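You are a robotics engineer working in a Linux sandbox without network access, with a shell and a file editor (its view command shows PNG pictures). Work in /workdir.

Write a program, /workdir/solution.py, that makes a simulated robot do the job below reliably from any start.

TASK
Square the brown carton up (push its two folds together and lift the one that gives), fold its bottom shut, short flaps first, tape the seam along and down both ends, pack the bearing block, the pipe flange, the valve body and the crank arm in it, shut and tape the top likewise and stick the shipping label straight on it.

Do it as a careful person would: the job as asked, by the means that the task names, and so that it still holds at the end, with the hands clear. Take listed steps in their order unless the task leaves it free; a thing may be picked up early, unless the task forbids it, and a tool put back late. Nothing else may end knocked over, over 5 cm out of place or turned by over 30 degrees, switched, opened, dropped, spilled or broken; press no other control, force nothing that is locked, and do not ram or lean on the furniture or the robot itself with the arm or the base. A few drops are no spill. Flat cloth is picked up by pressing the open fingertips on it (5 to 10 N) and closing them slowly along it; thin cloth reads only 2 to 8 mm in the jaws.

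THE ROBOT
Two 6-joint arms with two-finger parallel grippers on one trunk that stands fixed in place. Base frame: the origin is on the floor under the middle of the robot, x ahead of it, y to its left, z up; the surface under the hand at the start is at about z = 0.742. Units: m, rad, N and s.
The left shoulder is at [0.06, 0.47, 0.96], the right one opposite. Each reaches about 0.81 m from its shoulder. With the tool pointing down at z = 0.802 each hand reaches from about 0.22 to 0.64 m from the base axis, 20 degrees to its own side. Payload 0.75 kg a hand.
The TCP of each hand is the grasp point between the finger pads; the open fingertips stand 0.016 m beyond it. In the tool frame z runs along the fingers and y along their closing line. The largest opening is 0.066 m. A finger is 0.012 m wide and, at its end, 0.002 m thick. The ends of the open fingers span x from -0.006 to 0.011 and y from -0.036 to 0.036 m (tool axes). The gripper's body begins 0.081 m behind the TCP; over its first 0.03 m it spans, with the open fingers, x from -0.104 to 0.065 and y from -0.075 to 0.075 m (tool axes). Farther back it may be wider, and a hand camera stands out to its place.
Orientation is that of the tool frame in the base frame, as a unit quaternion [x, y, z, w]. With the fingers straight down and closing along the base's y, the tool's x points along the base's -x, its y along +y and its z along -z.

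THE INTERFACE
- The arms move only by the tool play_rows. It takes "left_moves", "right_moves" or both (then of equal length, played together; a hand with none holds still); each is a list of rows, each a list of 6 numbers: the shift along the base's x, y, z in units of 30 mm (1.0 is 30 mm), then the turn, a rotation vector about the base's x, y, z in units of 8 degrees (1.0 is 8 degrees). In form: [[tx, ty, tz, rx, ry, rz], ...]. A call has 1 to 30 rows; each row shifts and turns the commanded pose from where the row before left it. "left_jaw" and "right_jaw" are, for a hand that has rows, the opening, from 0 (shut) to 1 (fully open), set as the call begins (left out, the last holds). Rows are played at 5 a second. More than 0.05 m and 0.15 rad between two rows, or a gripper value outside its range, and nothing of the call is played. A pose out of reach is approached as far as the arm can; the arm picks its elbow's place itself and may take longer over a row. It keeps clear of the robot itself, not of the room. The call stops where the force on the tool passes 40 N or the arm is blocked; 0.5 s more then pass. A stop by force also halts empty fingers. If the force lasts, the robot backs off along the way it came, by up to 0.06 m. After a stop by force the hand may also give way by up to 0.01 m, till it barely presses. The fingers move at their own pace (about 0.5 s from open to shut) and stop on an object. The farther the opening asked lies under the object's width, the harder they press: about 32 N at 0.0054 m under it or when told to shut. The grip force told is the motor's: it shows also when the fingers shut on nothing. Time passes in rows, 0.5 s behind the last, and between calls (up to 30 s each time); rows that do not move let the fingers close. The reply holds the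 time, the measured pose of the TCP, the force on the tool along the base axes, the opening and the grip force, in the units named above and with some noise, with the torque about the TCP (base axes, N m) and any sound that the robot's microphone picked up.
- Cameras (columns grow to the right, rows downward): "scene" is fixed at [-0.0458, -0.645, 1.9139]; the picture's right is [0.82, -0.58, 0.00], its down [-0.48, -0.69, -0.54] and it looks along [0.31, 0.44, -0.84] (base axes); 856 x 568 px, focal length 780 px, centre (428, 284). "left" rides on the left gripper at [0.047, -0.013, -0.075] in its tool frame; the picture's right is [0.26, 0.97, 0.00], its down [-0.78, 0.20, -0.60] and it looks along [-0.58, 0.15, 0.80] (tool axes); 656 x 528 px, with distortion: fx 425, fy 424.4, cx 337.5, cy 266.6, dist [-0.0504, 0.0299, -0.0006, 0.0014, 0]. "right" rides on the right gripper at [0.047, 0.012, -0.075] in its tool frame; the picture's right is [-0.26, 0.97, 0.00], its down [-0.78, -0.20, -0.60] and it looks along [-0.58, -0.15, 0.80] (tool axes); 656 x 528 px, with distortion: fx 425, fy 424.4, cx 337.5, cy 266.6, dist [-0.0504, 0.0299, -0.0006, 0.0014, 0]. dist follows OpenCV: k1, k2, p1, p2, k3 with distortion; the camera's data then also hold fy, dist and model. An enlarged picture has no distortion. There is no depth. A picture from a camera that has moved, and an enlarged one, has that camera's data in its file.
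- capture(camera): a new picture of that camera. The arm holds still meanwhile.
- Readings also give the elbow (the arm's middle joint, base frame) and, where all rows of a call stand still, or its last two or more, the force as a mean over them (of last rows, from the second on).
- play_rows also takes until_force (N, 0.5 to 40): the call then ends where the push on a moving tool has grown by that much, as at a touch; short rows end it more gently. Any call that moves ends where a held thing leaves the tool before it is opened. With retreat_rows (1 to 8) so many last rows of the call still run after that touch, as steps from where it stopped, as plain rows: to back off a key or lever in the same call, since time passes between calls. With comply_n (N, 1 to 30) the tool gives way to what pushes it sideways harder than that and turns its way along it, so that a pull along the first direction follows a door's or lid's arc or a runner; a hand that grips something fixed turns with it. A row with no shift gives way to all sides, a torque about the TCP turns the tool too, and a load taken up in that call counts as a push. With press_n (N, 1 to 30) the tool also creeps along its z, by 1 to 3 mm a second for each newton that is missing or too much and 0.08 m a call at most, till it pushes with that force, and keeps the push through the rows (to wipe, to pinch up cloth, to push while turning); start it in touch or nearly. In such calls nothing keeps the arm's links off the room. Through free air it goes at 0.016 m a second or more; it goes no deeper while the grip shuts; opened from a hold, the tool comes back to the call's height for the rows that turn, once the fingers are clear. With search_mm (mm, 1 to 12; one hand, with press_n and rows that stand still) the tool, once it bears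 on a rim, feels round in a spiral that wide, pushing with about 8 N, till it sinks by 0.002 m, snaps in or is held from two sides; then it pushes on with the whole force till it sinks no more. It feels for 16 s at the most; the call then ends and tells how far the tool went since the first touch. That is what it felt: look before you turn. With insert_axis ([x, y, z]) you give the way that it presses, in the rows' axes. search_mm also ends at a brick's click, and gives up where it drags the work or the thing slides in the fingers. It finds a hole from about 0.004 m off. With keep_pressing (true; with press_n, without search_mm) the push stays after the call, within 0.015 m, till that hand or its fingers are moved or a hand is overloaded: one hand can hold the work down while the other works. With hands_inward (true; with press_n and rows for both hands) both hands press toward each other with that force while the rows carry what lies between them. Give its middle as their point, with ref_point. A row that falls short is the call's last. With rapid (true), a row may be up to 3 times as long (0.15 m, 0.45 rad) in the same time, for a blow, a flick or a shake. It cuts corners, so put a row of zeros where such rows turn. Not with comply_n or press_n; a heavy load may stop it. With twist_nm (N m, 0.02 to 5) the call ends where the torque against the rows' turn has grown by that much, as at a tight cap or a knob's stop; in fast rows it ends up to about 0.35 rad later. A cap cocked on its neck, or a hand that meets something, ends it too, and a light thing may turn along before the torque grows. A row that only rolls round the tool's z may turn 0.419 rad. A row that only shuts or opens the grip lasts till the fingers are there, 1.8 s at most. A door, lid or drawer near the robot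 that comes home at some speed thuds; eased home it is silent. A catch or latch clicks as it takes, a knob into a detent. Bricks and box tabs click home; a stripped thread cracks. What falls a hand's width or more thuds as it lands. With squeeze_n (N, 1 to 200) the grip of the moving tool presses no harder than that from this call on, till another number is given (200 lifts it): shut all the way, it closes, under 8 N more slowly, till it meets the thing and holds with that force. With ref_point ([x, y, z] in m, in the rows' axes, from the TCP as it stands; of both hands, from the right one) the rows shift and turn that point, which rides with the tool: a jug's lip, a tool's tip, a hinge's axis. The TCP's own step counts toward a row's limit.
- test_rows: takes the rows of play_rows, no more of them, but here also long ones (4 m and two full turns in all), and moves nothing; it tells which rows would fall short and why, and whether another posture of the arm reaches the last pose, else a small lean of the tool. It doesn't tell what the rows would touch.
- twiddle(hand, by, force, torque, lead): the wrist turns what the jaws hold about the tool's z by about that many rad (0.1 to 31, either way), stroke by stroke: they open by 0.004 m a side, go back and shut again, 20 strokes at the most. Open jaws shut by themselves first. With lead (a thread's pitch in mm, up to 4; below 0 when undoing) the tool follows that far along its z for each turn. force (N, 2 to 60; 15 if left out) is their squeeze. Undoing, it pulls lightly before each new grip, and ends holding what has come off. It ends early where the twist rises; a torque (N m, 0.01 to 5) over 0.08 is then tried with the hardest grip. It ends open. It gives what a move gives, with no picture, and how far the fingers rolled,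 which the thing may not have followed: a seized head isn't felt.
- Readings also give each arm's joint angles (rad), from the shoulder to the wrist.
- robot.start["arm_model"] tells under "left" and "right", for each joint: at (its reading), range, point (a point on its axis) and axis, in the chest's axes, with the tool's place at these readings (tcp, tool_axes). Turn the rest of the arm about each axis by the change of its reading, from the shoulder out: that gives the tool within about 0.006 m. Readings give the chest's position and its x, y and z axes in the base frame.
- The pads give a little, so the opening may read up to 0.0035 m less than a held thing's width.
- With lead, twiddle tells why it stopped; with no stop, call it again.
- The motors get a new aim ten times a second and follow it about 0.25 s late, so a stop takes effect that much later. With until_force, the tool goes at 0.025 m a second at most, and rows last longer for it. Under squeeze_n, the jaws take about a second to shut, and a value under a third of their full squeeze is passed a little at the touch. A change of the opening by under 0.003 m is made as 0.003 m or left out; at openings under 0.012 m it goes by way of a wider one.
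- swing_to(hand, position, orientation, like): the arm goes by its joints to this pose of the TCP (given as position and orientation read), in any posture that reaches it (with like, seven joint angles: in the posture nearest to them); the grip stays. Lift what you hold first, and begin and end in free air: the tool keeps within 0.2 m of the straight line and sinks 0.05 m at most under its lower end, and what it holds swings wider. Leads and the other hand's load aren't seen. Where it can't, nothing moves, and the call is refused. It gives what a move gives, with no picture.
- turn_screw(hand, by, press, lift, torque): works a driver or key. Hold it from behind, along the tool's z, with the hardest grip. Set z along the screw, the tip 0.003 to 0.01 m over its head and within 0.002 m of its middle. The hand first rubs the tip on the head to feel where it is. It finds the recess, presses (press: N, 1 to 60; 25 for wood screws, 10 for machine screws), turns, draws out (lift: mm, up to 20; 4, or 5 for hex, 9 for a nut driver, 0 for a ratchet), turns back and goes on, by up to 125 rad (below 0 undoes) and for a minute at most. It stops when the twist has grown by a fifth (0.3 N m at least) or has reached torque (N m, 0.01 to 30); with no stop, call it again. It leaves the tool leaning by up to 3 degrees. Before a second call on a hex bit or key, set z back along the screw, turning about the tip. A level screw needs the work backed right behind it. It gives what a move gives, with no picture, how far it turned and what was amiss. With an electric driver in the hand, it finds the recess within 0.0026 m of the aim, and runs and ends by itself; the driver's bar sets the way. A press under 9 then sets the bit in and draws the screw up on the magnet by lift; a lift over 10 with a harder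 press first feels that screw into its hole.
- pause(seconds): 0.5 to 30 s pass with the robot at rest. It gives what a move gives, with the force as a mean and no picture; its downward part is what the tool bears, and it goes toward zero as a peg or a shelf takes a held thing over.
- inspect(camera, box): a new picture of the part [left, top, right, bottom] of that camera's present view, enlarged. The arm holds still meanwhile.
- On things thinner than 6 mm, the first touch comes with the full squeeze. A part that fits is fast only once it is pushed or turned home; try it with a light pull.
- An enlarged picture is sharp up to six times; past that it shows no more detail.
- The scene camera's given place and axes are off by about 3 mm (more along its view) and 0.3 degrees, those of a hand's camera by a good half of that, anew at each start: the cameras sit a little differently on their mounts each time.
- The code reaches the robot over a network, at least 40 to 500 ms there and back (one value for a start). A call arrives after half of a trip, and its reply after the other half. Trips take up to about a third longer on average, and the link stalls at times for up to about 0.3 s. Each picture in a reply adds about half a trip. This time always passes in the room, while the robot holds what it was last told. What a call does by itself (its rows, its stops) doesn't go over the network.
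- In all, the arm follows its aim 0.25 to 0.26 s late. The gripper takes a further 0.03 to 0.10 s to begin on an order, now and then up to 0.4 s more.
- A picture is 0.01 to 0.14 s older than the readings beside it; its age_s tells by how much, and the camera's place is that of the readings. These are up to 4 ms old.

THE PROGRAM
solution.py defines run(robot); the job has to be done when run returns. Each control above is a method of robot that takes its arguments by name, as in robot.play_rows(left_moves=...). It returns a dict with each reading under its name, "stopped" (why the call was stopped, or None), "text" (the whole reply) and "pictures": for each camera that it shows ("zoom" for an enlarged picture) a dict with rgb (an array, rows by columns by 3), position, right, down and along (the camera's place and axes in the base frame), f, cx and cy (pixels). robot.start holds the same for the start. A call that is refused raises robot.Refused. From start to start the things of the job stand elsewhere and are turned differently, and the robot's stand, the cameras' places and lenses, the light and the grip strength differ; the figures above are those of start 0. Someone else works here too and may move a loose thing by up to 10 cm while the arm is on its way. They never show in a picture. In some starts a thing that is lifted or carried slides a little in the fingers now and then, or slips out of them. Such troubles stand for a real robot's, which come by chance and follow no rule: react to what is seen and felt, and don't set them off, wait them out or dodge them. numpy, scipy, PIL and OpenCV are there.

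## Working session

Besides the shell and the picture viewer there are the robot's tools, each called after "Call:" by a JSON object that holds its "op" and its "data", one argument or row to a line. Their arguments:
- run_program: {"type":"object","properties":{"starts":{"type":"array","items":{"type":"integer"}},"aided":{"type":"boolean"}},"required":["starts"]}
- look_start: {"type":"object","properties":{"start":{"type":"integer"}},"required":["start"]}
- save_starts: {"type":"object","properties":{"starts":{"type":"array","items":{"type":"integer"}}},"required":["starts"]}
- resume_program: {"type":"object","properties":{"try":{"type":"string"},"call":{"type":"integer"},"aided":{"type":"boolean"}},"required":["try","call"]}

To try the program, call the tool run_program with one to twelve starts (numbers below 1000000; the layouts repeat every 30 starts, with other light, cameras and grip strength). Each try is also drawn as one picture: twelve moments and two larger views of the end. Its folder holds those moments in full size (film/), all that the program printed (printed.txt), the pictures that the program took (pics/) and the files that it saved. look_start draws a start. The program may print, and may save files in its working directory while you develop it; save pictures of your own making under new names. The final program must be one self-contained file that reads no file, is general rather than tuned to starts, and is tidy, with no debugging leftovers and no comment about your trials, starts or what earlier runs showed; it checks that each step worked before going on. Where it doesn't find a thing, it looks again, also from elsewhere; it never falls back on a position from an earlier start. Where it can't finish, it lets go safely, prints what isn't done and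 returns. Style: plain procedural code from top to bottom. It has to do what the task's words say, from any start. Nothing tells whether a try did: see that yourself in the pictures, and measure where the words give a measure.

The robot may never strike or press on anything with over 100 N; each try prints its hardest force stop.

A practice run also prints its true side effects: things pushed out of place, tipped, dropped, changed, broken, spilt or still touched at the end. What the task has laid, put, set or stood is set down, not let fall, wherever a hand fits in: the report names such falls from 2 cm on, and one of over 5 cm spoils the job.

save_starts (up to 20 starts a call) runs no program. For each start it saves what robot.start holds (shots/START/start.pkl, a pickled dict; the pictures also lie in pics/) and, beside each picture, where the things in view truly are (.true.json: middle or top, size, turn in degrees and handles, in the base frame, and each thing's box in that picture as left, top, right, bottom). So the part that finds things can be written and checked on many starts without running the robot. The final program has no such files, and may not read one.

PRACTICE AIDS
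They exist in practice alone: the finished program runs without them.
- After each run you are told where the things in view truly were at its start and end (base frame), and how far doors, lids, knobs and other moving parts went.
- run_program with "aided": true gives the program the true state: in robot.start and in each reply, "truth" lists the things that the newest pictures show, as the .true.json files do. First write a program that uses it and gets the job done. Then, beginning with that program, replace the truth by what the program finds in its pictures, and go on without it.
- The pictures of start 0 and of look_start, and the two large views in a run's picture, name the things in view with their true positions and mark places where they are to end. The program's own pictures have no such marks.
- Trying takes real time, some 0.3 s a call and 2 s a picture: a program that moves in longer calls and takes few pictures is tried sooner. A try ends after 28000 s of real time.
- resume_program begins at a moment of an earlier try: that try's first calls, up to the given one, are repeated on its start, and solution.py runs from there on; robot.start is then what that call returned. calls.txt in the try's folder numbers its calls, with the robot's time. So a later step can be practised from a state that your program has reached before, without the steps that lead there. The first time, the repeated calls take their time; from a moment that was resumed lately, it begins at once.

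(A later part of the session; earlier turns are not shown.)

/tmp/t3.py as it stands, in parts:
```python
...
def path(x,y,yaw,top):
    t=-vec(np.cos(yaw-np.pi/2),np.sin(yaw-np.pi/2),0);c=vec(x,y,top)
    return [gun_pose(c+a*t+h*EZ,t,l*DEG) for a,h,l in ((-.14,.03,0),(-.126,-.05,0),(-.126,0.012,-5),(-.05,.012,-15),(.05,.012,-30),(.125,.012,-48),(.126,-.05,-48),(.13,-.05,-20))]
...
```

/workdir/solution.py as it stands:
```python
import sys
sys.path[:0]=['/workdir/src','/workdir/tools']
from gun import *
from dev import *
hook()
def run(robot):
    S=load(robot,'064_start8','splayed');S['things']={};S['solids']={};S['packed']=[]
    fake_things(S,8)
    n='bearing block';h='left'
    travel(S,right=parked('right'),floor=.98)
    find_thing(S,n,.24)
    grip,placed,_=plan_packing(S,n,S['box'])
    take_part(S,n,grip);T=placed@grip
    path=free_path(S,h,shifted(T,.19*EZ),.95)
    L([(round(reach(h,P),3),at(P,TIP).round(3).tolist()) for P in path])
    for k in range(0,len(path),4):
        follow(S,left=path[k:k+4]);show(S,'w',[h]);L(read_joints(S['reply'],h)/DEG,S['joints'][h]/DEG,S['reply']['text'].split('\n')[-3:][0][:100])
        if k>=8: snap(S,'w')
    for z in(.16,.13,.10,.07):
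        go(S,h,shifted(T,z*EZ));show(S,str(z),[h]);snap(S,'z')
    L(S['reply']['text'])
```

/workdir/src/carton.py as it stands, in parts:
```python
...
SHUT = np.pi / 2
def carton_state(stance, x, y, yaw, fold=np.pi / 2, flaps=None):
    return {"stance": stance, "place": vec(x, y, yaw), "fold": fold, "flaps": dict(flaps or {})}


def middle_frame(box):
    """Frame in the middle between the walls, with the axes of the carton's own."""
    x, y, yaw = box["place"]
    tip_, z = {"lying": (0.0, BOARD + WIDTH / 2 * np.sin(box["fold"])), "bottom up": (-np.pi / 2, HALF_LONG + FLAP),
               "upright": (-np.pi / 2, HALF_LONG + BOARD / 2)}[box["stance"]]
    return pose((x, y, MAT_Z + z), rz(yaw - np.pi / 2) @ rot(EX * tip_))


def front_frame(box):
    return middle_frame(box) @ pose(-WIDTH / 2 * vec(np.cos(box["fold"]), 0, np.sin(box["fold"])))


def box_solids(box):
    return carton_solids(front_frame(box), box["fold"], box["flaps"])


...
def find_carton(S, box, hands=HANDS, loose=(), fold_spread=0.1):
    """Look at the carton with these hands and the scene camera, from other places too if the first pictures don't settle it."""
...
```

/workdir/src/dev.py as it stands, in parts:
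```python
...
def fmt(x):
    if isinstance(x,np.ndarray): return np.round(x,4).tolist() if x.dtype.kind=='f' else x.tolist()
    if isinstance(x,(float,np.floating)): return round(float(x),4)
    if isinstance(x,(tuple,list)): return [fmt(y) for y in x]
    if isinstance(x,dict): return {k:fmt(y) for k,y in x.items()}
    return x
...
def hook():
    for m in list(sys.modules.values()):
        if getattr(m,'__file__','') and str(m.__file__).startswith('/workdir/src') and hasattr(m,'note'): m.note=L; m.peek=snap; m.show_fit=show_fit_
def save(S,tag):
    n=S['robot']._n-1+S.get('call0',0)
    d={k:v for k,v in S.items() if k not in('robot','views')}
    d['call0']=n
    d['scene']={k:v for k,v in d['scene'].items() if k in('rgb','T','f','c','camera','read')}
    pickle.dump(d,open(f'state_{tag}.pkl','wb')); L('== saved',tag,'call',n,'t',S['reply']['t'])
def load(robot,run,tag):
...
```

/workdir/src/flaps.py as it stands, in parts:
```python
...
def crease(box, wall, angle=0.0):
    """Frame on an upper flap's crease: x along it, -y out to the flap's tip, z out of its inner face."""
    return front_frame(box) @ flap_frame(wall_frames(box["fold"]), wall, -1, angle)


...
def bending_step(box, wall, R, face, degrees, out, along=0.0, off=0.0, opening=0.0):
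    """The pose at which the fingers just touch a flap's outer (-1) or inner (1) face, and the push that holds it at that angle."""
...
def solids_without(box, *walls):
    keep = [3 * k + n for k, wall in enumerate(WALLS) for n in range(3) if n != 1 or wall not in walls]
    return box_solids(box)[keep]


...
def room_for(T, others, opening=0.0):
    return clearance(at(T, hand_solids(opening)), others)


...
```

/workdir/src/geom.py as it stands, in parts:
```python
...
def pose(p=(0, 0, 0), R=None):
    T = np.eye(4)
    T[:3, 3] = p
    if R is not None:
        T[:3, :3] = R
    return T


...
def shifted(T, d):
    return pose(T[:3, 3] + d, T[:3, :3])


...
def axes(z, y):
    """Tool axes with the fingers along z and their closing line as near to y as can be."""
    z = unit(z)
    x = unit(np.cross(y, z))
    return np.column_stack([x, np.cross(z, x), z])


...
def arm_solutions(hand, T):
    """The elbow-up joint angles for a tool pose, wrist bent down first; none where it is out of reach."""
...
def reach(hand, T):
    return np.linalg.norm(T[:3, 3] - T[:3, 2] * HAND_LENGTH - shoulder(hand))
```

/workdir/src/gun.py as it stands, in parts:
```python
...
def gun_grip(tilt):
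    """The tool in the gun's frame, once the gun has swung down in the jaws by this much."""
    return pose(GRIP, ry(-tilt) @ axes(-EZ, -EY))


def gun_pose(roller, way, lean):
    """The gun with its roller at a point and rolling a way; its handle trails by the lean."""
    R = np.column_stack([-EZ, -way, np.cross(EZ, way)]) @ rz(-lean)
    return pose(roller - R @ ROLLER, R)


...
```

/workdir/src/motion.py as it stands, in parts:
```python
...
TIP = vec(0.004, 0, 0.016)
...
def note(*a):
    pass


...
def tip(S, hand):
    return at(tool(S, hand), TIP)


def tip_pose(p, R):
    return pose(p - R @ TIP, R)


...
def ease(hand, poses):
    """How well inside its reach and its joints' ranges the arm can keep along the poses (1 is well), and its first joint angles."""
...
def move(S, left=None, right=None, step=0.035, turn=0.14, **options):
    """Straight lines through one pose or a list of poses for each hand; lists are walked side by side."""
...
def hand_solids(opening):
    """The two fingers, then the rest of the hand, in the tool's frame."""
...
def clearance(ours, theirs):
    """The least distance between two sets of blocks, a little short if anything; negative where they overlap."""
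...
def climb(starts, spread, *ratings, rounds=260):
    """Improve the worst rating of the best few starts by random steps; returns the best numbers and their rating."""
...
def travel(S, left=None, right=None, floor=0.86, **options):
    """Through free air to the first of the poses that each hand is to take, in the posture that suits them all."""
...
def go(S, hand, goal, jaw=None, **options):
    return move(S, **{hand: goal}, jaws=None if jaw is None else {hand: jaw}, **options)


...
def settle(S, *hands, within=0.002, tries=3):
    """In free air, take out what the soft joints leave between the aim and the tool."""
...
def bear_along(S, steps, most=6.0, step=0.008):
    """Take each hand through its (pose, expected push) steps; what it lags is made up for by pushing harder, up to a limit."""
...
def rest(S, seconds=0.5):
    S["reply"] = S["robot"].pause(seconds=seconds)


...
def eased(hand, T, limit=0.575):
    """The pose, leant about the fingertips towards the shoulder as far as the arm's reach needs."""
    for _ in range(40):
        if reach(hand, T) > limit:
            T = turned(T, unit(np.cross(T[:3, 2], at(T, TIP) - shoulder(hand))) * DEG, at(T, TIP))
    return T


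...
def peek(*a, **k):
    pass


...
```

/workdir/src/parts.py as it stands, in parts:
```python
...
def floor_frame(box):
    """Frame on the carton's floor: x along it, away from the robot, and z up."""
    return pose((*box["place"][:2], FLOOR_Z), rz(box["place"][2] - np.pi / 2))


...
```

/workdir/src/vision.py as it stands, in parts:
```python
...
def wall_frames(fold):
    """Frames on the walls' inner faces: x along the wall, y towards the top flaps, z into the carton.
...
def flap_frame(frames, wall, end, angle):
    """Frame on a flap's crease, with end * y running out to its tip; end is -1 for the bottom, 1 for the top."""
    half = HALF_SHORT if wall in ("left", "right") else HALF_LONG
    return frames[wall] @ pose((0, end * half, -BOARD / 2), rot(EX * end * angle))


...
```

```bash
cd /workdir; for r in 042 044 050 051 053; do echo "== $r"; sed -n '5,$p' runs/${r}_start8/solution.py | cut -c1-260; done
```

```text
== 042
hook()
def run(robot):
    S=load(robot,'041_start8','short')
    box=S['box']
    import carton,flaps; carton.peek=lambda *a:None
    def pk(S,tag): snap(S,tag,c=(0.4,-0.02,0.88),r=0.16)
    flaps.peek=pk
    fold_long_flaps(S,box)
    box=find_carton(S,with_flaps(box,SHUT,*WALLS),hands=['right'])
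    save(S,'long')
    G=pose((.54,-.381,GUN_Z),rz(7*DEG))
    T,sc=gun_pickup(G);L(sc,arm_solutions('right',T)[0]/DEG)
    travel(S,right=[shifted(T,0.08*EZ),T],jaws={'right':0.055})
    go(S,'right',shifted(T,0.03*EZ));settle(S,'right')
    go(S,'right',T,step=0.01)
    L('w',set_jaw(S,'right',0,5))
    def gk(tag,c):
        rr=snap(S,tag,c=c,r=0.17);L([t for t in rr['truth'] if 'gun' in t['name']]);show(S,tag,['right']);L(tool(S,'right'),S['reply']['right_joint angles'])
    gk('grip',(0.5,-0.38,0.8))
    U=pose(T[:3,3]+vec(0,0,0.24),rz(-25*DEG)@G[:3,:3]@gun_grip(0)[:3,:3])
    S['push']['right']=3*EZ
    go(S,'right',blend(T,U,0.5),step=0.012);gk('half',(0.5,-0.38,0.85))
    go(S,'right',U,step=0.012);rest(S);gk('up',(0.5,-0.38,0.92))
    save(S,'gun')
== 044
hook()
def run(robot):
    S=load(robot,'042_start8','gun')
    box=S['box']
    T=tool(S,'right')
    G=T@inv(gun_grip(48*DEG));L(G[:3,3],at(G,(-.0936,-.0157,0)))
    G[:3,3]=(0.542,-0.396,0.962)
    Hd=inv(G)@T;L(Hd);S['Hd']=Hd
    way=-crease(box,'front')[:3,0];c=vec(*box['place'][:2],0.921)
    def P(a,h,l): return gun_pose(c+a*way+h*EZ,way,l*DEG)@Hd
    def gk(tag,p,r=0.13):
        rr=snap(S,tag,c=p,r=r)
        g=[t for t in rr['truth'] if 'tape' in t['name']]
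        Gm=tool(S,'right')@inv(Hd);ro=at(Gm,ROLLER)-c
        L('   ',[(t['name'],t['centre'],t.get('tilt')) for t in g],'model',Gm[:3,3],'roller',ro@way,ro@np.cross(EZ,way),ro[2],'lag',lag(S,'right')[:3]*1000,S['reply']['right_contact_force'],[l for l in S['reply']['text'].split('\n') if 'sound' in l or 'hear' i
    poses=[shifted(P(-.145,0.0,0),0.13*np.cross(EZ,way)),P(-.145,-.045,0),P(-.1255,-.045,0),P(-.1255,0,-5),P(0,.012,-20),P(.1255,0,-48),P(.1255,-.05,-48)]
    L(ease('right',poses),[reach('right',T) for T in poses])
    travel(S,right=poses,floor=1.06)
    gk('over',c-0.08*way+0.05*EZ,0.2)
    go(S,'right',poses[1],step=0.015);settle(S,'right')
    gk('beside',c-0.1*way)
    save(S,'beside')
    S['push']['right']=3*EZ+5*way
    go(S,'right',[poses[2]]*2,step=0.004)
    gk('press',c-0.1*way)
    go(S,'right',P(-.1255,-0.005,-3),step=0.006)
    gk('corner',c-0.1*way)
    S['push']['right']=1*EZ+3*way
    go(S,'right',P(-.1135-.008,0.008,-5),step=0.004)
    S['push']['right']=-3*EZ+1*way
    go(S,'right',[P(-.11,0.012,-5),P(-.07,0.012,-8)],step=0.006)
    gk('top',c-0.1*way)
    go(S,'right',P(-.02,0.012,-8),step=0.006)
    gk('mid',c-0.08*way)
    save(S,'mid')
== 050
def run(robot):
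    S=load(robot,'044_start8','beside')
    box=S['box'];box['place']=vec(.4045,-.0175,66*DEG)
    Hd=S['Hd']
    way=-crease(box,'front')[:3,0];c=vec(*box['place'][:2],0.921)
    run=S['run']={'frame':pose(c,np.column_stack([way,np.cross(EZ,way),EZ])),'grip':Hd,'drag':2.0,'aside':0.0}
    def gk(tag,p,r=0.13):
        rr=snap(S,tag,c=p,r=r)
        g=[t for t in rr['truth'] if 'tape' in t['name']]
        L('   ',[(t['name'],t['centre'],t.get('tilt')) for t in g],'model',(tool(S,'right')@inv(Hd))[:3,3],'roller',roller_at(S,run))
    S['point']['right']=at(inv(Hd),ROLLER);S['load']['right']=(at(inv(Hd),GUN_MIDDLE),GUN_WEIGHT)
    go(S,'right',[gun_pose(c-(END+.03)*way-.045*EZ,way,0)@Hd]*2,step=0.004)
    settle(S,'right');L(S['bias']['right'],point_lag(S,'right'))
    for k in range(2): roll_to(S,run,vec(-END-.012+.006*k,0,-.045),0,3.0*EX)
    roll_on(S,run,EX,3.0,-0.002,(0,-3))
    round_corner(S,run,EX,3.5,-3,0.014,0.034)
    gk('corner',c-0.1*way)
    roll_on(S,run,-EZ,5.0,-0.06,(-3,-3))
    gk('top',c-0.1*way)
    roll_on(S,run,-EZ,5.0,0.0,(-3,-3))
    gk('mid',c-0.04*way,0.2)
    save(S,'mid')
== 051
def run(robot):
    S=load(robot,'050_start8','mid')
    run=S['run'];Hd=run['grip'];F=run['frame'];c=F[:3,3];way=F[:3,0];side=F[:3,1]
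    def gk(tag,p,r=0.13,cams=()):
        rr=snap(S,tag,c=p,r=r,cams=cams)
        g=[t for t in rr['truth'] if 'tape' in t['name']]
        L('   ',[(t['name'],t['centre'],t.get('tilt')) for t in g],'model',(tool(S,'right')@inv(Hd))[:3,3],'roller',roller_at(S,run))
    S['push']['left']=np.zeros(3)
    opts=[tip_pose(at(F,(-0.02,-0.056,0.0)),axes(np.sin(t*DEG)*(np.cos(b*DEG)*side-np.sin(b*DEG)*way)-np.cos(t*DEG)*EZ,s*way)) for t in (35,45) for b in (0,20) for s in (1,-1)]
    L([ease('left',[T])[0] for T in opts],[arm_solutions('left',T)[0]/DEG for T in opts],S['joints']['left']/DEG)
    T=max(opts,key=lambda T:min(.7,ease('left',[T])[0]))
    A=S['aim']['left']
    go(S,'left',[A,shifted(A,0.03*EZ+0.02*way),shifted(A,0.03*EZ+0.03*way-0.11*side)],step=0.015)
    gk('off',c,0.2)
    travel(S,left=shifted(T,0.03*EZ-0.04*side),floor=0.95,jaws={'left':JAW})
    go(S,'left',shifted(T,0.012*EZ));settle(S,'left')
    S['push']['left']=-11*EZ
    go(S,'left',T,step=0.003);show(S,'left',['left'])
    gk('hold',c,0.2)
    save(S,'hold')
    roll_on(S,run,-EZ,5.0,END-0.015,(-3,-48))
    gk('end',c+0.08*way,0.16,('left',))
    save(S,'end')
    round_corner(S,run,-EZ,5.0,-48,0.009,0.06)
    gk('corner',c+0.1*way,0.16)
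    roll_on(S,run,-EX,3.0,0.05,(-48,-48))
    gk('wall',c+0.1*way,0.16)
    save(S,'wall')
    p=roller_at(S,run)*vec(1,0,1)
    for l in (-42,-36,-30,-24,-18):
        roll_to(S,run,p,l,-3.0*EX-EZ);L([l for l in S['reply']['text'].split('\n') if l.startswith('heard')])
    gk('cut',c+0.1*way,0.16)
    for k in (1,2,3,4):
        roll_to(S,run,p+k*vec(.012,0,0),-18,np.zeros(3));L([l for l in S['reply']['text'].split('\n') if l.startswith('heard')])
    gk('away',c+0.1*way,0.16)
== 053
def run(robot):
    S=load(robot,'051_start8','hold')
    run=S['run'];Hd=run['grip'];F=run['frame'];c=F[:3,3];way=F[:3,0];side=F[:3,1]
    def gk(tag,p,r=0.13,cams=()):
        rr=snap(S,tag,c=p,r=r,cams=cams)
        g=[t for t in rr['truth'] if 'tape' in t['name']]
        L('   ',[(t['name'],t['centre'],t['yaw'],t.get('tilt'),t['handles']) for t in g],'model',(tool(S,'right')@inv(Hd))[:3,3],'roller',roller_at(S,run),lag(S,'right')[:3]*1000,width(S,'right'),read_joints(S['reply'],'right')/DEG)
    roll_on(S,run,-EZ,5.0,END-0.012,(-3,-66))
    gk('end',c+0.08*way,0.16)
    round_corner(S,run,-EZ,3.5,-66,0.006,0.06)
    gk('corner',c+0.1*way,0.13)
    roll_on(S,run,-EX,3.0,0.055,(-66,-66))
    gk('wall',c+0.1*way,0.13)
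    p=roller_at(S,run)*vec(1,0,1)
    for l in (-58,-50,-44,-38,-32,-26):
        roll_to(S,run,p,l,-3.0*EX-EZ)
        if heard(S,'snap'): break
    gk('cut',c+0.1*way,0.13)
    roll_to(S,run,p+vec(.035,0,0),l,np.zeros(3))
    S['push']['left']=np.zeros(3)
    move(S,[S['aim']['left'],shifted(S['aim']['left'],0.04*EZ-0.03*side)],[S['aim']['right'],gun_pose(at(F,(.15,0.03,.05)),way,-30*DEG)@Hd],step=0.015)
    G=pose((.53,-.381,GUN_Z),rz(-8*DEG))
    poses=laying_poses(G,Hd)
    travel(S,right=[shifted(poses[0],0.12*EZ)],floor=1.12)
    snap(S,'near',c=c+0.11*way-0.06*EZ,r=0.1)
    go(S,'right',poses[0]);settle(S,'right')
    go(S,'right',poses[1],step=0.012)
    S['load']['right']=(TIP,0.0);S['point']['right']=TIP
    go(S,'right',poses[2:],step=0.008)
    set_jaw(S,'right',0.05)
    go(S,'right',shifted(poses[-1],0.1*EZ),step=0.02)
    box=find_carton(S,S['box'])
    save(S,'taped')
    T=viewing_pose('right',c-0.11*way-0.04*EZ,0.27,leaning(15*DEG,100*DEG,0));L(reach('right',T))
    travel(S,right=T);rest(S)
    snap(S,'far',c=c-0.11*way-0.03*EZ,r=0.1,cams=HANDS)
```

```bash
cd /workdir; cat > /tmp/t.py <<'E'
import sys,time
sys.path[:0]=['/workdir/src','/workdir/tools']
from gun import *
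from dev import *
Hd=pose((-.0585,-.0196,-.0044),gun_grip(48*DEG)[:3,:3])
for top in(.921,.85):
  for x in(.36,.39,.425):
    for y in(-.06,-.02,.02):
      row=[]
      for yaw in(35,45,55,65,75):
        way=-rz((yaw-90)*DEG)[:,0];c=vec(x,y,top)
        P=[gun_pose(c+a*way+h*EZ,way,l*DEG)@Hd for a,h,l in((-.145,-.045,0),(-.1255,0,-3),(0,.012,-3),(.05,.012,-35),(.1,.012,-66),(.1255,-.055,-66),(.16,-.055,-40))]
        e,q=ease('right',P);qs=np.array([arm_solutions('right',T)[0] for T in P])/DEG if q is not None else None
        # left hold
        Lh=tip_pose(c+.062*way,axes(-np.sin(45*DEG)*way-np.cos(45*DEG)*EZ,np.cross(EZ,way)));Lh2=Lh@pose(R=rz(np.pi))
        row.append('%5.2f(q5 %3d r%.2f L%.1f)'%(e,qs[:,4].min() if q is not None else 0,max(reach('right',T) for T in P),max(ease('left',[Lh])[0],ease('left',[Lh2])[0])))
      print(top,x,y,*row)
E
python3 /tmp/t.py
```

```text
Traceback (most recent call last):
  File "/tmp/t.py", line 13, in <module>
    e,q=ease('right',P);qs=np.array([arm_solutions('right',T)[0] for T in P])/DEG if q is not None else None
                                     ~~~~~~~~~~~~~~~~~~~~~~~~^^^
IndexError: list index out of range
```

```bash
cd /workdir; sed -i "s/for T in P\])\/DEG if q is not None else None/for T in P if arm_solutions('right',T)])\/DEG if q is not None else None/" /tmp/t.py; python3 /tmp/t.py
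```

```text
0.921 0.36 -0.06 -1.87(q5  41 r0.70 L0.6) -0.68(q5  44 r0.64 L0.9)  0.61(q5  50 r0.57 L1.0)  0.99(q5  54 r0.54 L1.0)  0.75(q5  48 r0.56 L1.0)
0.921 0.36 -0.02 -2.67(q5  42 r0.74 L0.4) -1.46(q5  44 r0.67 L0.8) -0.16(q5  50 r0.61 L1.0)  0.92(q5  56 r0.56 L1.0)  0.37(q5  50 r0.58 L1.0)
0.921 0.36 0.02 -3.46(q5  43 r0.77 L0.3) -2.25(q5  46 r0.71 L0.6) -0.94(q5  51 r0.65 L1.0)  0.46(q5  59 r0.58 L1.0) -0.04(q5  52 r0.60 L1.0)
0.921 0.39 -0.06 -1.84(q5  42 r0.69 L0.6) -0.60(q5  46 r0.63 L0.8)  0.73(q5  53 r0.57 L1.0)  0.87(q5  55 r0.56 L1.0)  0.29(q5  45 r0.59 L1.0)
0.921 0.39 -0.02 -2.63(q5  43 r0.73 L0.4) -1.39(q5  47 r0.67 L0.7) -0.05(q5  53 r0.60 L1.0)  0.51(q5  58 r0.58 L1.0) -0.06(q5  47 r0.60 L1.0)
0.921 0.39 0.02 -3.43(q5  45 r0.77 L0.3) -2.18(q5  48 r0.71 L0.5) -0.83(q5  55 r0.64 L1.0)  0.11(q5  61 r0.60 L1.0) -9.44(q5   0 r0.62 L1.0)
0.921 0.425 -0.06 -1.83(q5  44 r0.69 L0.6) -0.54(q5  49 r0.63 L0.8)  0.83(q5  56 r0.56 L1.0)  0.36(q5  52 r0.58 L1.0) -9.26(q5   0 r0.62 L1.0)
0.921 0.425 -0.02 -2.63(q5  45 r0.73 L0.5) -1.34(q5  50 r0.67 L0.6)  0.04(q5  58 r0.60 L1.0)  0.01(q5  55 r0.60 L1.0) -9.60(q5   0 r0.63 L1.0)
0.921 0.425 0.02 -3.42(q5  47 r0.77 L0.4) -2.13(q5  52 r0.71 L0.5) -0.75(q5  61 r0.64 L0.9) -9.37(q5   0 r0.62 L1.0) -9.97(q5   0 r0.65 L1.0)
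0.85 0.36 -0.06 -1.79(q5  27 r0.69 L0.2) -0.59(q5  31 r0.63 L0.7)  0.71(q5  38 r0.57 L1.0)  0.99(q5  41 r0.50 L1.0)  0.99(q5  39 r0.53 L1.0)
0.85 0.36 -0.02 -2.59(q5  28 r0.73 L0.2) -1.38(q5  32 r0.67 L0.6) -0.49(q5  38 r0.61 L1.0)  0.99(q5  42 r0.54 L1.0)  0.97(q5  41 r0.55 L1.0)
0.85 0.36 0.02 -3.39(q5  31 r0.77 L0.2) -2.17(q5  33 r0.71 L0.5) -0.85(q5  39 r0.64 L0.9)  0.55(q5  45 r0.57 L1.0)  0.55(q5  43 r0.57 L1.0)
0.85 0.39 -0.06 -1.76(q5  29 r0.69 L0.2) -0.51(q5  34 r0.63 L0.6)  0.83(q5  40 r0.56 L1.0)  0.99(q5  43 r0.52 L1.0)  0.86(q5  35 r0.56 L1.0)
0.85 0.39 -0.02 -2.56(q5  30 r0.73 L0.1) -1.31(q5  34 r0.67 L0.5) -0.02(q5  41 r0.60 L0.9)  0.99(q5  45 r0.54 L1.0)  0.49(q5  38 r0.58 L1.0)
0.85 0.39 0.02 -3.36(q5  32 r0.77 L0.2) -2.10(q5  35 r0.71 L0.4) -0.75(q5  42 r0.64 L0.8)  0.69(q5  47 r0.57 L1.0)  0.09(q5  40 r0.60 L1.0)
0.85 0.425 -0.06 -1.75(q5  31 r0.69 L0.2) -0.46(q5  37 r0.62 L0.5)  0.93(q5  42 r0.56 L0.9)  0.98(q5  43 r0.55 L1.0)  0.27(q5  32 r0.59 L1.0)
0.85 0.425 -0.02 -2.55(q5  32 r0.73 L0.1) -1.25(q5  38 r0.66 L0.4)  0.14(q5  45 r0.59 L0.8)  0.64(q5  46 r0.57 L1.0) -0.08(q5  35 r0.61 L1.0)
0.85 0.425 0.02 -3.35(q5  34 r0.77 L0.2) -2.05(q5  39 r0.70 L0.3) -0.66(q5  48 r0.63 L0.7)  0.25(q5  50 r0.59 L1.0) -9.46(q5   0 r0.63 L1.0)
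```

```bash
cd /workdir; cat > /tmp/t.py <<'E'
import sys,time
sys.path[:0]=['/workdir/src','/workdir/tools']
from gun import *
from dev import *
def hand_axes(box,la,lb,tw): return rz(box['place'][2]-np.pi/2)@rot((-lb,la,0))@rz(tw)@axes(-EZ,EY)
def steps(box,x,hand,angles):
    k=HANDS.index(hand);a,b=x[6*k:6*k+3],x[6*k+3:6*k+6]
    out=[]
    for d in angles:
        s=np.clip((d-60)/80,0,1)
        out.append(bending_step(box,hand,hand_axes(box,*(a+s*(b-a))),-1,d,x[13],x[12]*SIDE[hand])[0])
    return out
def plan(box):
    others=solids_without(box,'left','right')
    A=(0,50,80,110,140)
    cache={}
    def P(x):
        key=x.tobytes()
        if key not in cache: cache.clear();cache[key]={h:steps(box,x,h,A) for h in HANDS}
        return cache[key]
    def limits(x): return [(x[13]-.03)/.004,(.05-x[13])/.004]+[(.6-np.abs(x[6*k+3:6*k+6]-x[6*k:6*k+3]).max())/.1 for k in(0,1)]
    def grip(x):
        r=[]
        for h in HANDS:
            for k in(2,4):
                n=crease(box,h,A[k]*DEG)[:3,2]@P(x)[h][k][:3,:3]
                r+=[(.6-abs(n[0]))/.1,(.85-abs(n[1]))/.08]
        return r
    def eas(x): return [ease(h,P(x)[h])[0]/.5 for h in HANDS]
    def room(x): return [room_for(P(x)[h][k],others)/.008 for h in HANDS for k in(2,3,4)]
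    def apart(x): return [room_for(P(x)['left'][k],at(P(x)['right'][k],hand_solids(0)))/.015 for k in(1,2,3,4)]
    res=[]
    for tl in(0,90,180,270):
      for tr in(0,90,180,270):
        st=vec(-20,0,tl,-10,0,tl,0,-20,tr,0,-10,tr,0,0)*DEG+np.eye(14)[13]*.036
        if min(eas(st))<-3: continue
        x,sc=climb([st],[.1,.1,.2]*4+[.008,.003],limits,grip,eas,room,apart,rounds=500)
        res.append((sc,x))
    for sc,x in sorted(res,key=lambda r:-r[0])[:3]:
        print(round(sc,2),(x[:12]/DEG).round(0),x[12:].round(3),np.round(min(grip(x)),1),np.round(eas(x),1),np.round(room(x),1),np.round(apart(x),1),flush=True)
t=time.time()
print('bottom');plan(carton_state('bottom up',.39,-.06,62*DEG));print(time.time()-t)
print('top');plan(carton_state('upright',.39,-.02,63*DEG,flaps={(w,1):SHUT for w in WALLS}|{('front',-1):-43*DEG,('back',-1):-43*DEG}))
E
python3 /tmp/t.py
```

```text
bottom
0.78 [-25.   9. 288.  -0.  13. 265.   3.   3. 274.  -2.  14. 273.] [0.034 0.035] 0.9 [1.6 0.9] [1.6 1.6 1.  1.2 1.8 1. ] [4.4 2.4 1.4 1. ]
0.72 [-28.   5.  92.  -1.  -7.  92.  -8. -10.  91.  -0.  -8.  86.] [-0.011  0.034] 0.9 [1.1 1.1] [2.8 1.6 0.9 1.4 1.  0.8] [4.  2.1 1.2 1.4]
0.37 [-31.   1.  83.  -1.  -3.  84.   2.  -3. 274.  -3.   5. 271.] [0.002 0.032] 1.0 [1.2 0.8] [1.2 0.7 0.4 2.1 1.4 0.7] [5.5 3.3 1.6 1. ]
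29.213952779769897
top
0.9 [-25.   1. 248.  -0.  -3. 271.   8. -17.  67.  -1.  -9.  88.] [0.022 0.037] 1.0 [2. 2.] [3.3 1.7 1.  2.2 1.5 1.1] [5.3 3.  1.4 1.1]
0.77 [-23.   0. 274.   1.   3. 269.   4. -19. 289.   0.  -6. 269.] [0.037 0.034] 1.0 [2.  0.8] [3.1 1.6 1.2 2.7 1.7 1.1] [4.2 2.3 1.3 1.5]
0.68 [-26. -19.  67. -21.  -8.  60. -15.  -5.  96. -22.   1.  99.] [0.014 0.034] 0.8 [2.  1.4] [2.2 1.3 0.8 3.3 3.2 1.8] [2.5 1.5 1.5 1.7]
```

```bash
cd /workdir; cp src/flaps.py tools/flaps_old.py; cat > src/flaps.py <<'E'
from things import *

# ---------------------------------------------------------------- folding the upper flaps of the standing carton

LONG_FLAP = {"left": "back", "right": "front"}
CREASE_MOMENT = {"left": 0.20, "right": 0.20, "front": 0.29, "back": 0.29}
SPRING_BACK = 57 * DEG
HOLD_OPENING, HOLD_PLACE, HOLD_FORCE = 0.036, -0.064, 14.0


def crease(box, wall, angle=0.0):
    """Frame on an upper flap's crease: x along it, -y out to the flap's tip, z out of its inner face."""
    return front_frame(box) @ flap_frame(wall_frames(box["fold"]), wall, -1, angle)


def flap_angle(box, wall):
    return box["flaps"].get((wall, -1), 0.0) / DEG


def with_flaps(box, degrees, *walls):
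    return box | {"flaps": box["flaps"] | {(wall, -1): degrees * DEG for wall in walls}}


def solids_without(box, *walls):
    keep = [3 * k + n for k, wall in enumerate(WALLS) for n in range(3) if n != 1 or wall not in walls]
    return box_solids(box)[keep]


def room_for(T, others, opening=0.0):
    return clearance(at(T, hand_solids(opening)), others)


def over_carton(box, ahead, aside, twist):
    """Tool axes with the fingers down and the wrist leant to the carton's far end and to its left; untwisted, the jaws close across it."""
    return rz(box["place"][2] - np.pi / 2) @ rot((-aside, ahead, 0)) @ rz(twist) @ axes(-EZ, EY)


def bending_step(box, wall, R, face, degrees, out, along=0.0, off=0.0, opening=0.0):
    """The pose at which the fingers just touch a flap's outer (-1) or inner (1) face, and the push that holds it at that angle.

    Open jaws straddle the flap and bear on it with their hind finger."""
    frame = crease(box, wall, degrees * DEG)
    hind = face * np.sign(R[:, 1] @ crease(box, wall)[:3, 2])
    T = tip_pose(at(frame, (along, -out, 0)) - hind * opening / 2 * R[:, 1], R)
    ends = at(inv(frame) @ T, hand_solids(opening)[[int(hind < 0)] if opening else [0, 1]])
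    points = (ends[:, ::2, None] + np.linspace(0, 1, 25)[:, None] * (ends[:, 1::2] - ends[:, ::2])[:, :, None]).reshape(-1, 3)
    touch = min(points[points[:, 1] > -FLAP], key=lambda p: face * p[2])
    bent = np.clip(-face * (degrees - flap_angle(box, wall)) * DEG / SPRING_BACK, 0, 1)
    return shifted(T, face * (BOARD / 2 - face * touch[2] + off) * frame[:3, 2]), -face * frame[:3, 2] * CREASE_MOMENT[wall] * bent / -touch[1]


def remembering(make):
    """The same function of an array, keeping its last result."""
    last = {}

    def made(x):
        if last.get("x") is not x:
            last.update(x=x, result=make(x))
        return last["result"]
    return made


def come_to_flaps(S, steps, jaws, up):
    """Both hands come down from above to their first steps."""
    above = {hand: eased(hand, shifted(steps[hand][0][0], up * EZ)) for hand in HANDS}
    travel(S, **above, floor=at(above["right"], TIP)[2], jaws=jaws)
    settle(S, *HANDS, within=0.005, tries=1)
    move(S, *(steps[hand][0][0] for hand in HANDS), step=0.02)
    settle(S, *HANDS)
    peek(S, "start")


def short_flap_steps(box, x, marks):
    """Both hands' steps for their leans and twists, first and last, and their place on the flaps."""
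    steps = {}
    for hand, (first, last) in zip(HANDS, x[:12].reshape(2, 2, 3)):
        steps[hand] = [bending_step(box, hand, over_carton(box, *(first + np.clip((a - 60) / 80, 0, 1) * (last - first))), -1, a, x[13], SIDE[hand] * x[12], off)
                       for a, off in marks]
    return steps


def plan_short_flaps(box):
    others, angles = solids_without(box, "left", "right"), (0, 50, 80, 110, 140)
    poses = remembering(lambda x: {hand: [T for T, _ in steps] for hand, steps in short_flap_steps(box, x, [(a, 0.0) for a in angles]).items()})

    def gripping(x):
        normals = np.abs([crease(box, hand, angles[k] * DEG)[:3, 2] @ poses(x)[hand][k][:3, :3] for hand in HANDS for k in (2, 4)])
        return [(x[13] - 0.03) / 0.004, (0.05 - x[13]) / 0.004, (0.6 - normals[:, 0].max()) / 0.1, (0.85 - normals[:, 1].max()) / 0.08,
                (0.6 - np.abs(np.diff(x[:12].reshape(2, 2, 3), axis=1)).max()) / 0.1]

    starts = [np.append(vec(*turns) * DEG, (along, 0.035)) for *turns, along in (
        (-25, 9, 288, 0, 13, 265, 3, 3, 274, -2, 14, 273, 0.034), (-28, 5, 92, -1, -7, 92, -8, -10, 91, 0, -8, 86, -0.011),
        (-25, 1, 248, 0, -3, 271, 8, -17, 67, -1, -9, 88, 0.022), (-23, 0, 274, 1, 3, 269, 4, -19, 289, 0, -6, 269, 0.037))]
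    x, score = climb(starts, [0.06, 0.06, 0.12] * 4 + [0.006, 0.002], gripping, lambda x: [ease(hand, poses(x)[hand])[0] / 0.5 for hand in HANDS],
                     lambda x: [room_for(T, others) / 0.008 for hand in HANDS for T in poses(x)[hand][2:]],
                     lambda x: [room_for(A, at(B, hand_solids(0.0))) / 0.015 for A, B in zip(poses(x)["left"][1:], poses(x)["right"][1:])])
    note("short plan", score, x[:12] / DEG, x[12:])
    return x


def fold_short_flaps(S, box):
    """The hands fold a short flap each, against one another, and bend it far in, since it springs back."""
    x, first = plan_short_flaps(box), min(flap_angle(box, hand) for hand in HANDS)
    steps = short_flap_steps(box, x, [(first, 0.018), (first, 0.003)] + [(a, 0.0) for a in range(140, int(first) + 5, -11)[::-1]] + [(140, 0.0)] * 2)
    come_to_flaps(S, steps, {hand: 0.0 for hand in HANDS}, 0.06)
    bear_along(S, {hand: steps[hand][1:7] for hand in HANDS})
    peek(S, "a")
    bear_along(S, {hand: steps[hand][7:10] for hand in HANDS})
    peek(S, "b")
    bear_along(S, {hand: steps[hand][10:] for hand in HANDS})
    peek(S, "bent")
    rest(S, 10)
    note("reached", [at(inv(crease(box, hand)), tip(S, hand)) for hand in HANDS])
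    steps = short_flap_steps(with_flaps(box, 85, *HANDS), x, [(125, 0.0), (108, 0.0), (90, 0.002), (75, 0.01)])
    bear_along(S, steps, most=0.0)
    move(S, *(shifted(S["aim"][hand], 0.10 * EZ) for hand in HANDS), step=0.02)
    peek(S, "free")


def long_flap_steps(box, x, marks):
    """The left jaws straddle their flap, so that they end with a finger on each; the right flap goes down ahead of them."""
    return {"left": [bending_step(box, "back", over_carton(box, x[0], 0, x[1]), -1, a, 0.0768 - HOLD_OPENING / 2, -HOLD_PLACE, off, HOLD_OPENING) for a, _, off in marks],
            "right": [bending_step(box, "front", over_carton(box, *x[2:5]), -1, a, x[5], HOLD_PLACE + x[6], off) for _, a, off in marks]}


def plan_long_flaps(box):
    marks = [(flap_angle(box, "back"), flap_angle(box, "front"), 0.01), (40, 40, 0.0), (60, 90, 0.0), (90, 90, 0.0)]
    poses = remembering(lambda x: {hand: [T for T, _ in steps] for hand, steps in long_flap_steps(box, x, marks).items()})
    starts = [np.append(vec(-45, left, 10, -40, right) * DEG, (0.04, 0.004)) for left in (0, 180) for right in range(0, 360, 45)]
    x, score = climb(starts, (0, 0, 0.08, 0.08, 0.15, 0.002, 0.003),
                     lambda x: [(x[5] - 0.034) / 0.006, (0.014 - abs(x[6])) / 0.007, (0.62 - abs(poses(x)["right"][-1][2, 0])) / 0.1, (0.95 - np.hypot(*x[2:4])) / 0.1],
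                     lambda x: [ease(hand, poses(x)[hand])[0] / 0.5 for hand in HANDS],
                     lambda x: [room_for(A, at(B, hand_solids(0.0)), HOLD_OPENING) / 0.012 for A, B in zip(poses(x)["left"][1:], poses(x)["right"][1:])])
    note("long plan", score, x[:5] / DEG, x[5:])
    return x


def fold_long_flaps(S, box):
    """The hands fold a long flap each, against one another; the left one stays and holds both."""
    first = vec(*(flap_angle(box, LONG_FLAP[hand]) for hand in HANDS))
    marks = [(*first, 0.012), (*first, 0.002)] + [(*angles, 0.0) for angles in np.linspace(first, (38, 42), int(4 - first.min() / 14))[1:]]
    steps = long_flap_steps(box, plan_long_flaps(box), marks + [(*angles, 0.0) for angles in ((38, 57), (38, 74), (40, 90), (55, 91), (72, 91), (90, 91))])
    come_to_flaps(S, steps, {"left": HOLD_OPENING, "right": 0.0}, 0.07)
    bear_along(S, {hand: steps[hand][1:-6] for hand in HANDS}, most=4.0)
    peek(S, "40")
    bear_along(S, {hand: steps[hand][-6:-3] for hand in HANDS}, most=4.0)
    peek(S, "40-90")
    bear_along(S, {hand: steps[hand][-3:] for hand in HANDS}, most=4.0)
    peek(S, "90")
    S["push"] = {"left": -HOLD_FORCE * EZ, "right": np.zeros(3)}
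    move(S, [S["aim"]["left"]] * 3, S["aim"]["right"])
    go(S, "right", shifted(S["aim"]["right"], 0.06 * EZ - 0.04 * S["aim"]["right"][:3, 2]), step=0.015)
    peek(S, "held")


def splaying_steps(box, x, shares):
    steps = {}
    for hand, turn in zip(HANDS, x.reshape(2, 3)):
        first = flap_angle(box, LONG_FLAP[hand])
        steps[hand] = [bending_step(box, LONG_FLAP[hand], over_carton(box, *turn), 1, first - share * (80 + first), 0.054, off=off) for share, off in shares]
    return steps


def splay_long_flaps(S, box):
    """Bend the long flaps outward, to make room for the hand."""
    poses = remembering(lambda x: {hand: [T for T, _ in steps] for hand, steps in splaying_steps(box, x, [(0, 0.01), (1, 0.0)]).items()})
    starts = [vec(0, 10, left, 0, -10, right) * DEG for left in (90, -90) for right in (90, -90)]
    x, score = climb(starts, [0.06, 0.06, 0.12] * 2, lambda x: [ease(hand, poses(x)[hand])[0] / 0.5 for hand in HANDS],
                     lambda x: [room_for(poses(x)[hand][0], solids_without(box, "front", "back")) / 0.01 for hand in HANDS],
                     lambda x: room_for(poses(x)["left"][0], at(poses(x)["right"][0], hand_solids(0.0))) / 0.02)
    note("splay plan", score, x / DEG)
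    steps = splaying_steps(box, x, [(0, 0.01)] + [(share, 0.0) for share in np.linspace(0, 1, 7)] + [(1, 0.0)])
    come_to_flaps(S, steps, {hand: 0.0 for hand in HANDS}, 0.055)
    bear_along(S, {hand: steps[hand][1:] for hand in HANDS}, most=3.0)
    peek(S, "splayed")
    S["push"] = {hand: np.zeros(3) for hand in HANDS}
    move(S, *([steps[hand][5][0], steps[hand][3][0], shifted(steps[hand][1][0], 0.06 * EZ)] for hand in HANDS), step=0.015)
    peek(S, "free")
E
cat > /tmp/t.py <<'E'
import sys,time
sys.path[:0]=['/workdir/src','/workdir/tools']
from gun import *
from dev import *
import flaps
flaps.note=lambda *a:print(*[fmt(np.round(x,2) if isinstance(x,(list,np.ndarray,float)) and np.abs(x).max()>.2 else x) for x in a])
for x in (.36,.425):
  for box in(carton_state('bottom up',x,-.06,62*DEG),carton_state('upright',x,-.02,63*DEG,flaps={(w,1):SHUT for w in WALLS}|{('front',-1):-43*DEG,('back',-1):-43*DEG})):
    t=time.time();plan_short_flaps(box);p=plan_long_flaps(box);print(time.time()-t)
    st=long_flap_steps(box,p,[(90,90,0)]);print([at(inv(floor_frame(box)),at(st[h][0][0],TIP)) for h in HANDS])
E
python3 /tmp/t.py
```

```text
short plan 0.84 [-27.4, 4.09, 98.82, 0.0, -10.15, 93.34, -8.16, -13.77, 89.12, 0.0, -9.37, 86.17] [-0.019, 0.0339]
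long plan 1.0 [-45.0, 180.0, 16.21, -35.01, 198.63] [0.0408, 0.0046]
1.9697275161743164
[array([-6.40000000e-02, -5.00000000e-05,  1.76592641e-01]), array([-0.05941736, -0.03596718,  0.17461442])]
short plan 0.98 [-25.4, -1.45, 245.14, 0.0, -3.0, 271.0, 7.04, -19.3, 67.95, -0.85, -6.47, 88.0] [0.0209, 0.035]
long plan 1.02 [-45.0, 180.0, 17.16, -43.43, 13.27] [0.0407, 0.0053]
1.6176681518554688
[array([-6.40000000e-02, -5.00000000e-05,  1.01942641e-01]), array([-0.05874724, -0.03604907,  0.10049038])]
short plan 0.48 [-31.4, 0.76, 88.78, -3.49, -7.87, 92.61, -19.54, -11.68, 62.94, 3.0, -9.0, 87.32] [-0.0144, 0.0336]
long plan 1.01 [-45.0, 180.0, 17.19, -34.19, 194.78] [0.0408, 0.0046]
5.831740856170654
[array([-6.40000000e-02, -5.00000000e-05,  1.76592641e-01]), array([-0.0593948 , -0.03593896,  0.17493524])]
short plan 0.98 [-25.4, -1.45, 245.14, 0.0, -3.0, 271.0, 7.04, -19.3, 67.95, -0.85, -6.47, 88.0] [0.0209, 0.035]
long plan 1.02 [-45.0, 180.0, 17.16, -43.43, 13.27] [0.0407, 0.0053]
1.4038805961608887
[array([-6.40000000e-02, -5.00000000e-05,  1.01942641e-01]), array([-0.05874724, -0.03604907,  0.10049038])]
```

```bash
cd /workdir; cat > solution.py <<'E'
import sys
sys.path[:0]=['/workdir/src','/workdir/tools']
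from gun import *
from dev import *
hook()
def run(robot):
    S=load(robot,'066_start8','packed')
    box=S['box']
    fold_short_flaps(S,box)
    box=find_carton(S,with_flaps(box,85,'left','right'),loose=[('front',-1),('back',-1)])
    save(S,'short')
    fold_long_flaps(S,box)
    box=find_carton(S,with_flaps(box,90,*WALLS),hands=['right'])
    save(S,'long')
E
```

```text
(no output)
```

Call:
{"op": "resume_program", "data": {
  "try": "066_start8",
  "call": 525,
  "aided": true
}}

```text
start 8: the program ran to its end; ended at 844 s after 65 calls; force stops 0; side effects: ct box front top is still touched; picture: runs/068_start8/film.png
truly, at the start (base frame, m): brown carton middle [0.447, 0.015, 0.744], turned -75.0 degrees; bearing block middle [0.4, 0.297, 0.754], turned 110.0 degrees; brown carton inside top [0.404, 0.003, 0.82], turned -75.0 degrees; pipe flange middle [0.323, -0.298, 0.757], turned 79.0 degrees; valve body middle [0.474, 0.313, 0.757], turned -98.0 degrees; crank arm middle [0.445, -0.506, 0.752], turned -4.0 degrees; shipping label middle [0.586, 0.265, 0.815], turned -107.0 degrees; brown carton back bottom flap middle [0.4, -0.153, 0.753], turned to 0.0 degrees (shut 90.0, open 0.0); brown carton front bottom flap middle [0.361, -0.008, 0.744], turned to 0.0 degrees (shut 90.0, open 0.0); brown carton left wall middle [0.438, 0.049, 0.75], turned to 2.0 degrees (shut 90.0, open 0.0); brown carton left bottom flap middle [0.356, 0.027, 0.75], turned to 0.0 degrees (shut 90.0, open 0.0); brown carton back wall middle [0.485, -0.13, 0.753], turned to 178.0 degrees (shut 90.0, open 0.0); brown carton left top flap middle [0.52, 0.07, 0.75], turned to 0.0 degrees (shut 90.0, open 0.0); label feeder middle [0.611, 0.258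, 0.777], turned -107.0 degrees; brown carton front top flap middle [0.533, 0.037, 0.744], turned to 0.0 degrees (shut 90.0, open 0.0); brown carton back top flap middle [0.571, -0.107, 0.753], turned to 0.0 degrees (shut 90.0, open 0.0)
truly, at the end (base frame, m): brown carton middle [0.401, 0.067, 0.794], turned -5.0 degrees; pipe flange middle [0.454, -0.002, 0.765], turned 175.0 degrees; valve body middle [0.368, 0.024, 0.765], turned -11.0 degrees; crank arm middle [0.444, -0.049, 0.761], turned -4.0 degrees; shipping label middle [0.586, 0.265, 0.815], turned -107.0 degrees; brown carton left top flap middle [0.32, -0.005, 0.84], turned to 91.7 degrees (shut 90.0, open 0.0); brown carton left wall middle [0.282, -0.001, 0.794], turned to 91.2 degrees (shut 90.0, open 0.0); brown carton front top flap middle [0.398, 0.029, 0.845], turned to 90.5 degrees (shut 90.0, open 0.0); brown carton left bottom flap middle [0.32, -0.005, 0.747], turned to 89.7 degrees (shut 90.0, open 0.0); brown carton back wall middle [0.386, -0.086, 0.794], turned to 88.8 degrees (shut 90.0, open 0.0); brown carton back top flap middle [0.383, -0.115, 0.87], turned to -49.5 degrees (shut 90.0, open 0.0); brown carton back bottom flap middle [0.389, -0.048, 0.744], turned to 90.0 degrees (shut 90.0, open 0.0); brown carton front bottom flap middle [0.398, 0.029, 0.744], turned to 90.0 degrees (shut 90.0, open 0.0); brown carton right top flap middle [0.467, -0.015, 0.839], turned to 92.5 degrees (shut 90.0, open 0.0); brown carton right bottom flap middle [0.467, -0.015, 0.747], turned to 89.7 degrees (shut 90.0, open 0.0); brown carton right wall middle [0.505, -0.019, 0.794], turned to 91.2 degrees (shut 90.0, open 0.0)
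truly, parts that move: brown carton back bottom flap turns from 90 (shut) to 0 (open) degrees: 0 at the start, 0 to 90 on the way, 90 at the end; brown carton front bottom flap turns from 90 (shut) to 0 (open) degrees: 0 at the start, 0 to 90.1 on the way, 90 at the end; brown carton left wall turns from 90 (shut) to 0 (open) degrees: 2 at the start, 2 to 92.4 on the way, 91.2 at the end; brown carton left bottom flap turns from 90 (shut) to 0 (open) degrees: 0 at the start, 0 to 89.8 on the way, 89.7 at the end; brown carton back wall turns from 90 (shut) to 0 (open) degrees: 178 at the start, 87.6 to 178 on the way, 88.8 at the end; brown carton left top flap turns from 90 (shut) to 0 (open) degrees: 0 at the start, -0.3 to 145.8 on the way, 91.7 at the end; brown carton front top flap turns from 90 (shut) to 0 (open) degrees: 0 at the start, -77.1 to 90.5 on the way, 90.5 at the end; brown carton back top flap turns from 90 (shut) to 0 (open) degrees: 0 at the start, -91.6 to 0 on the way, -49.5 at the end
```

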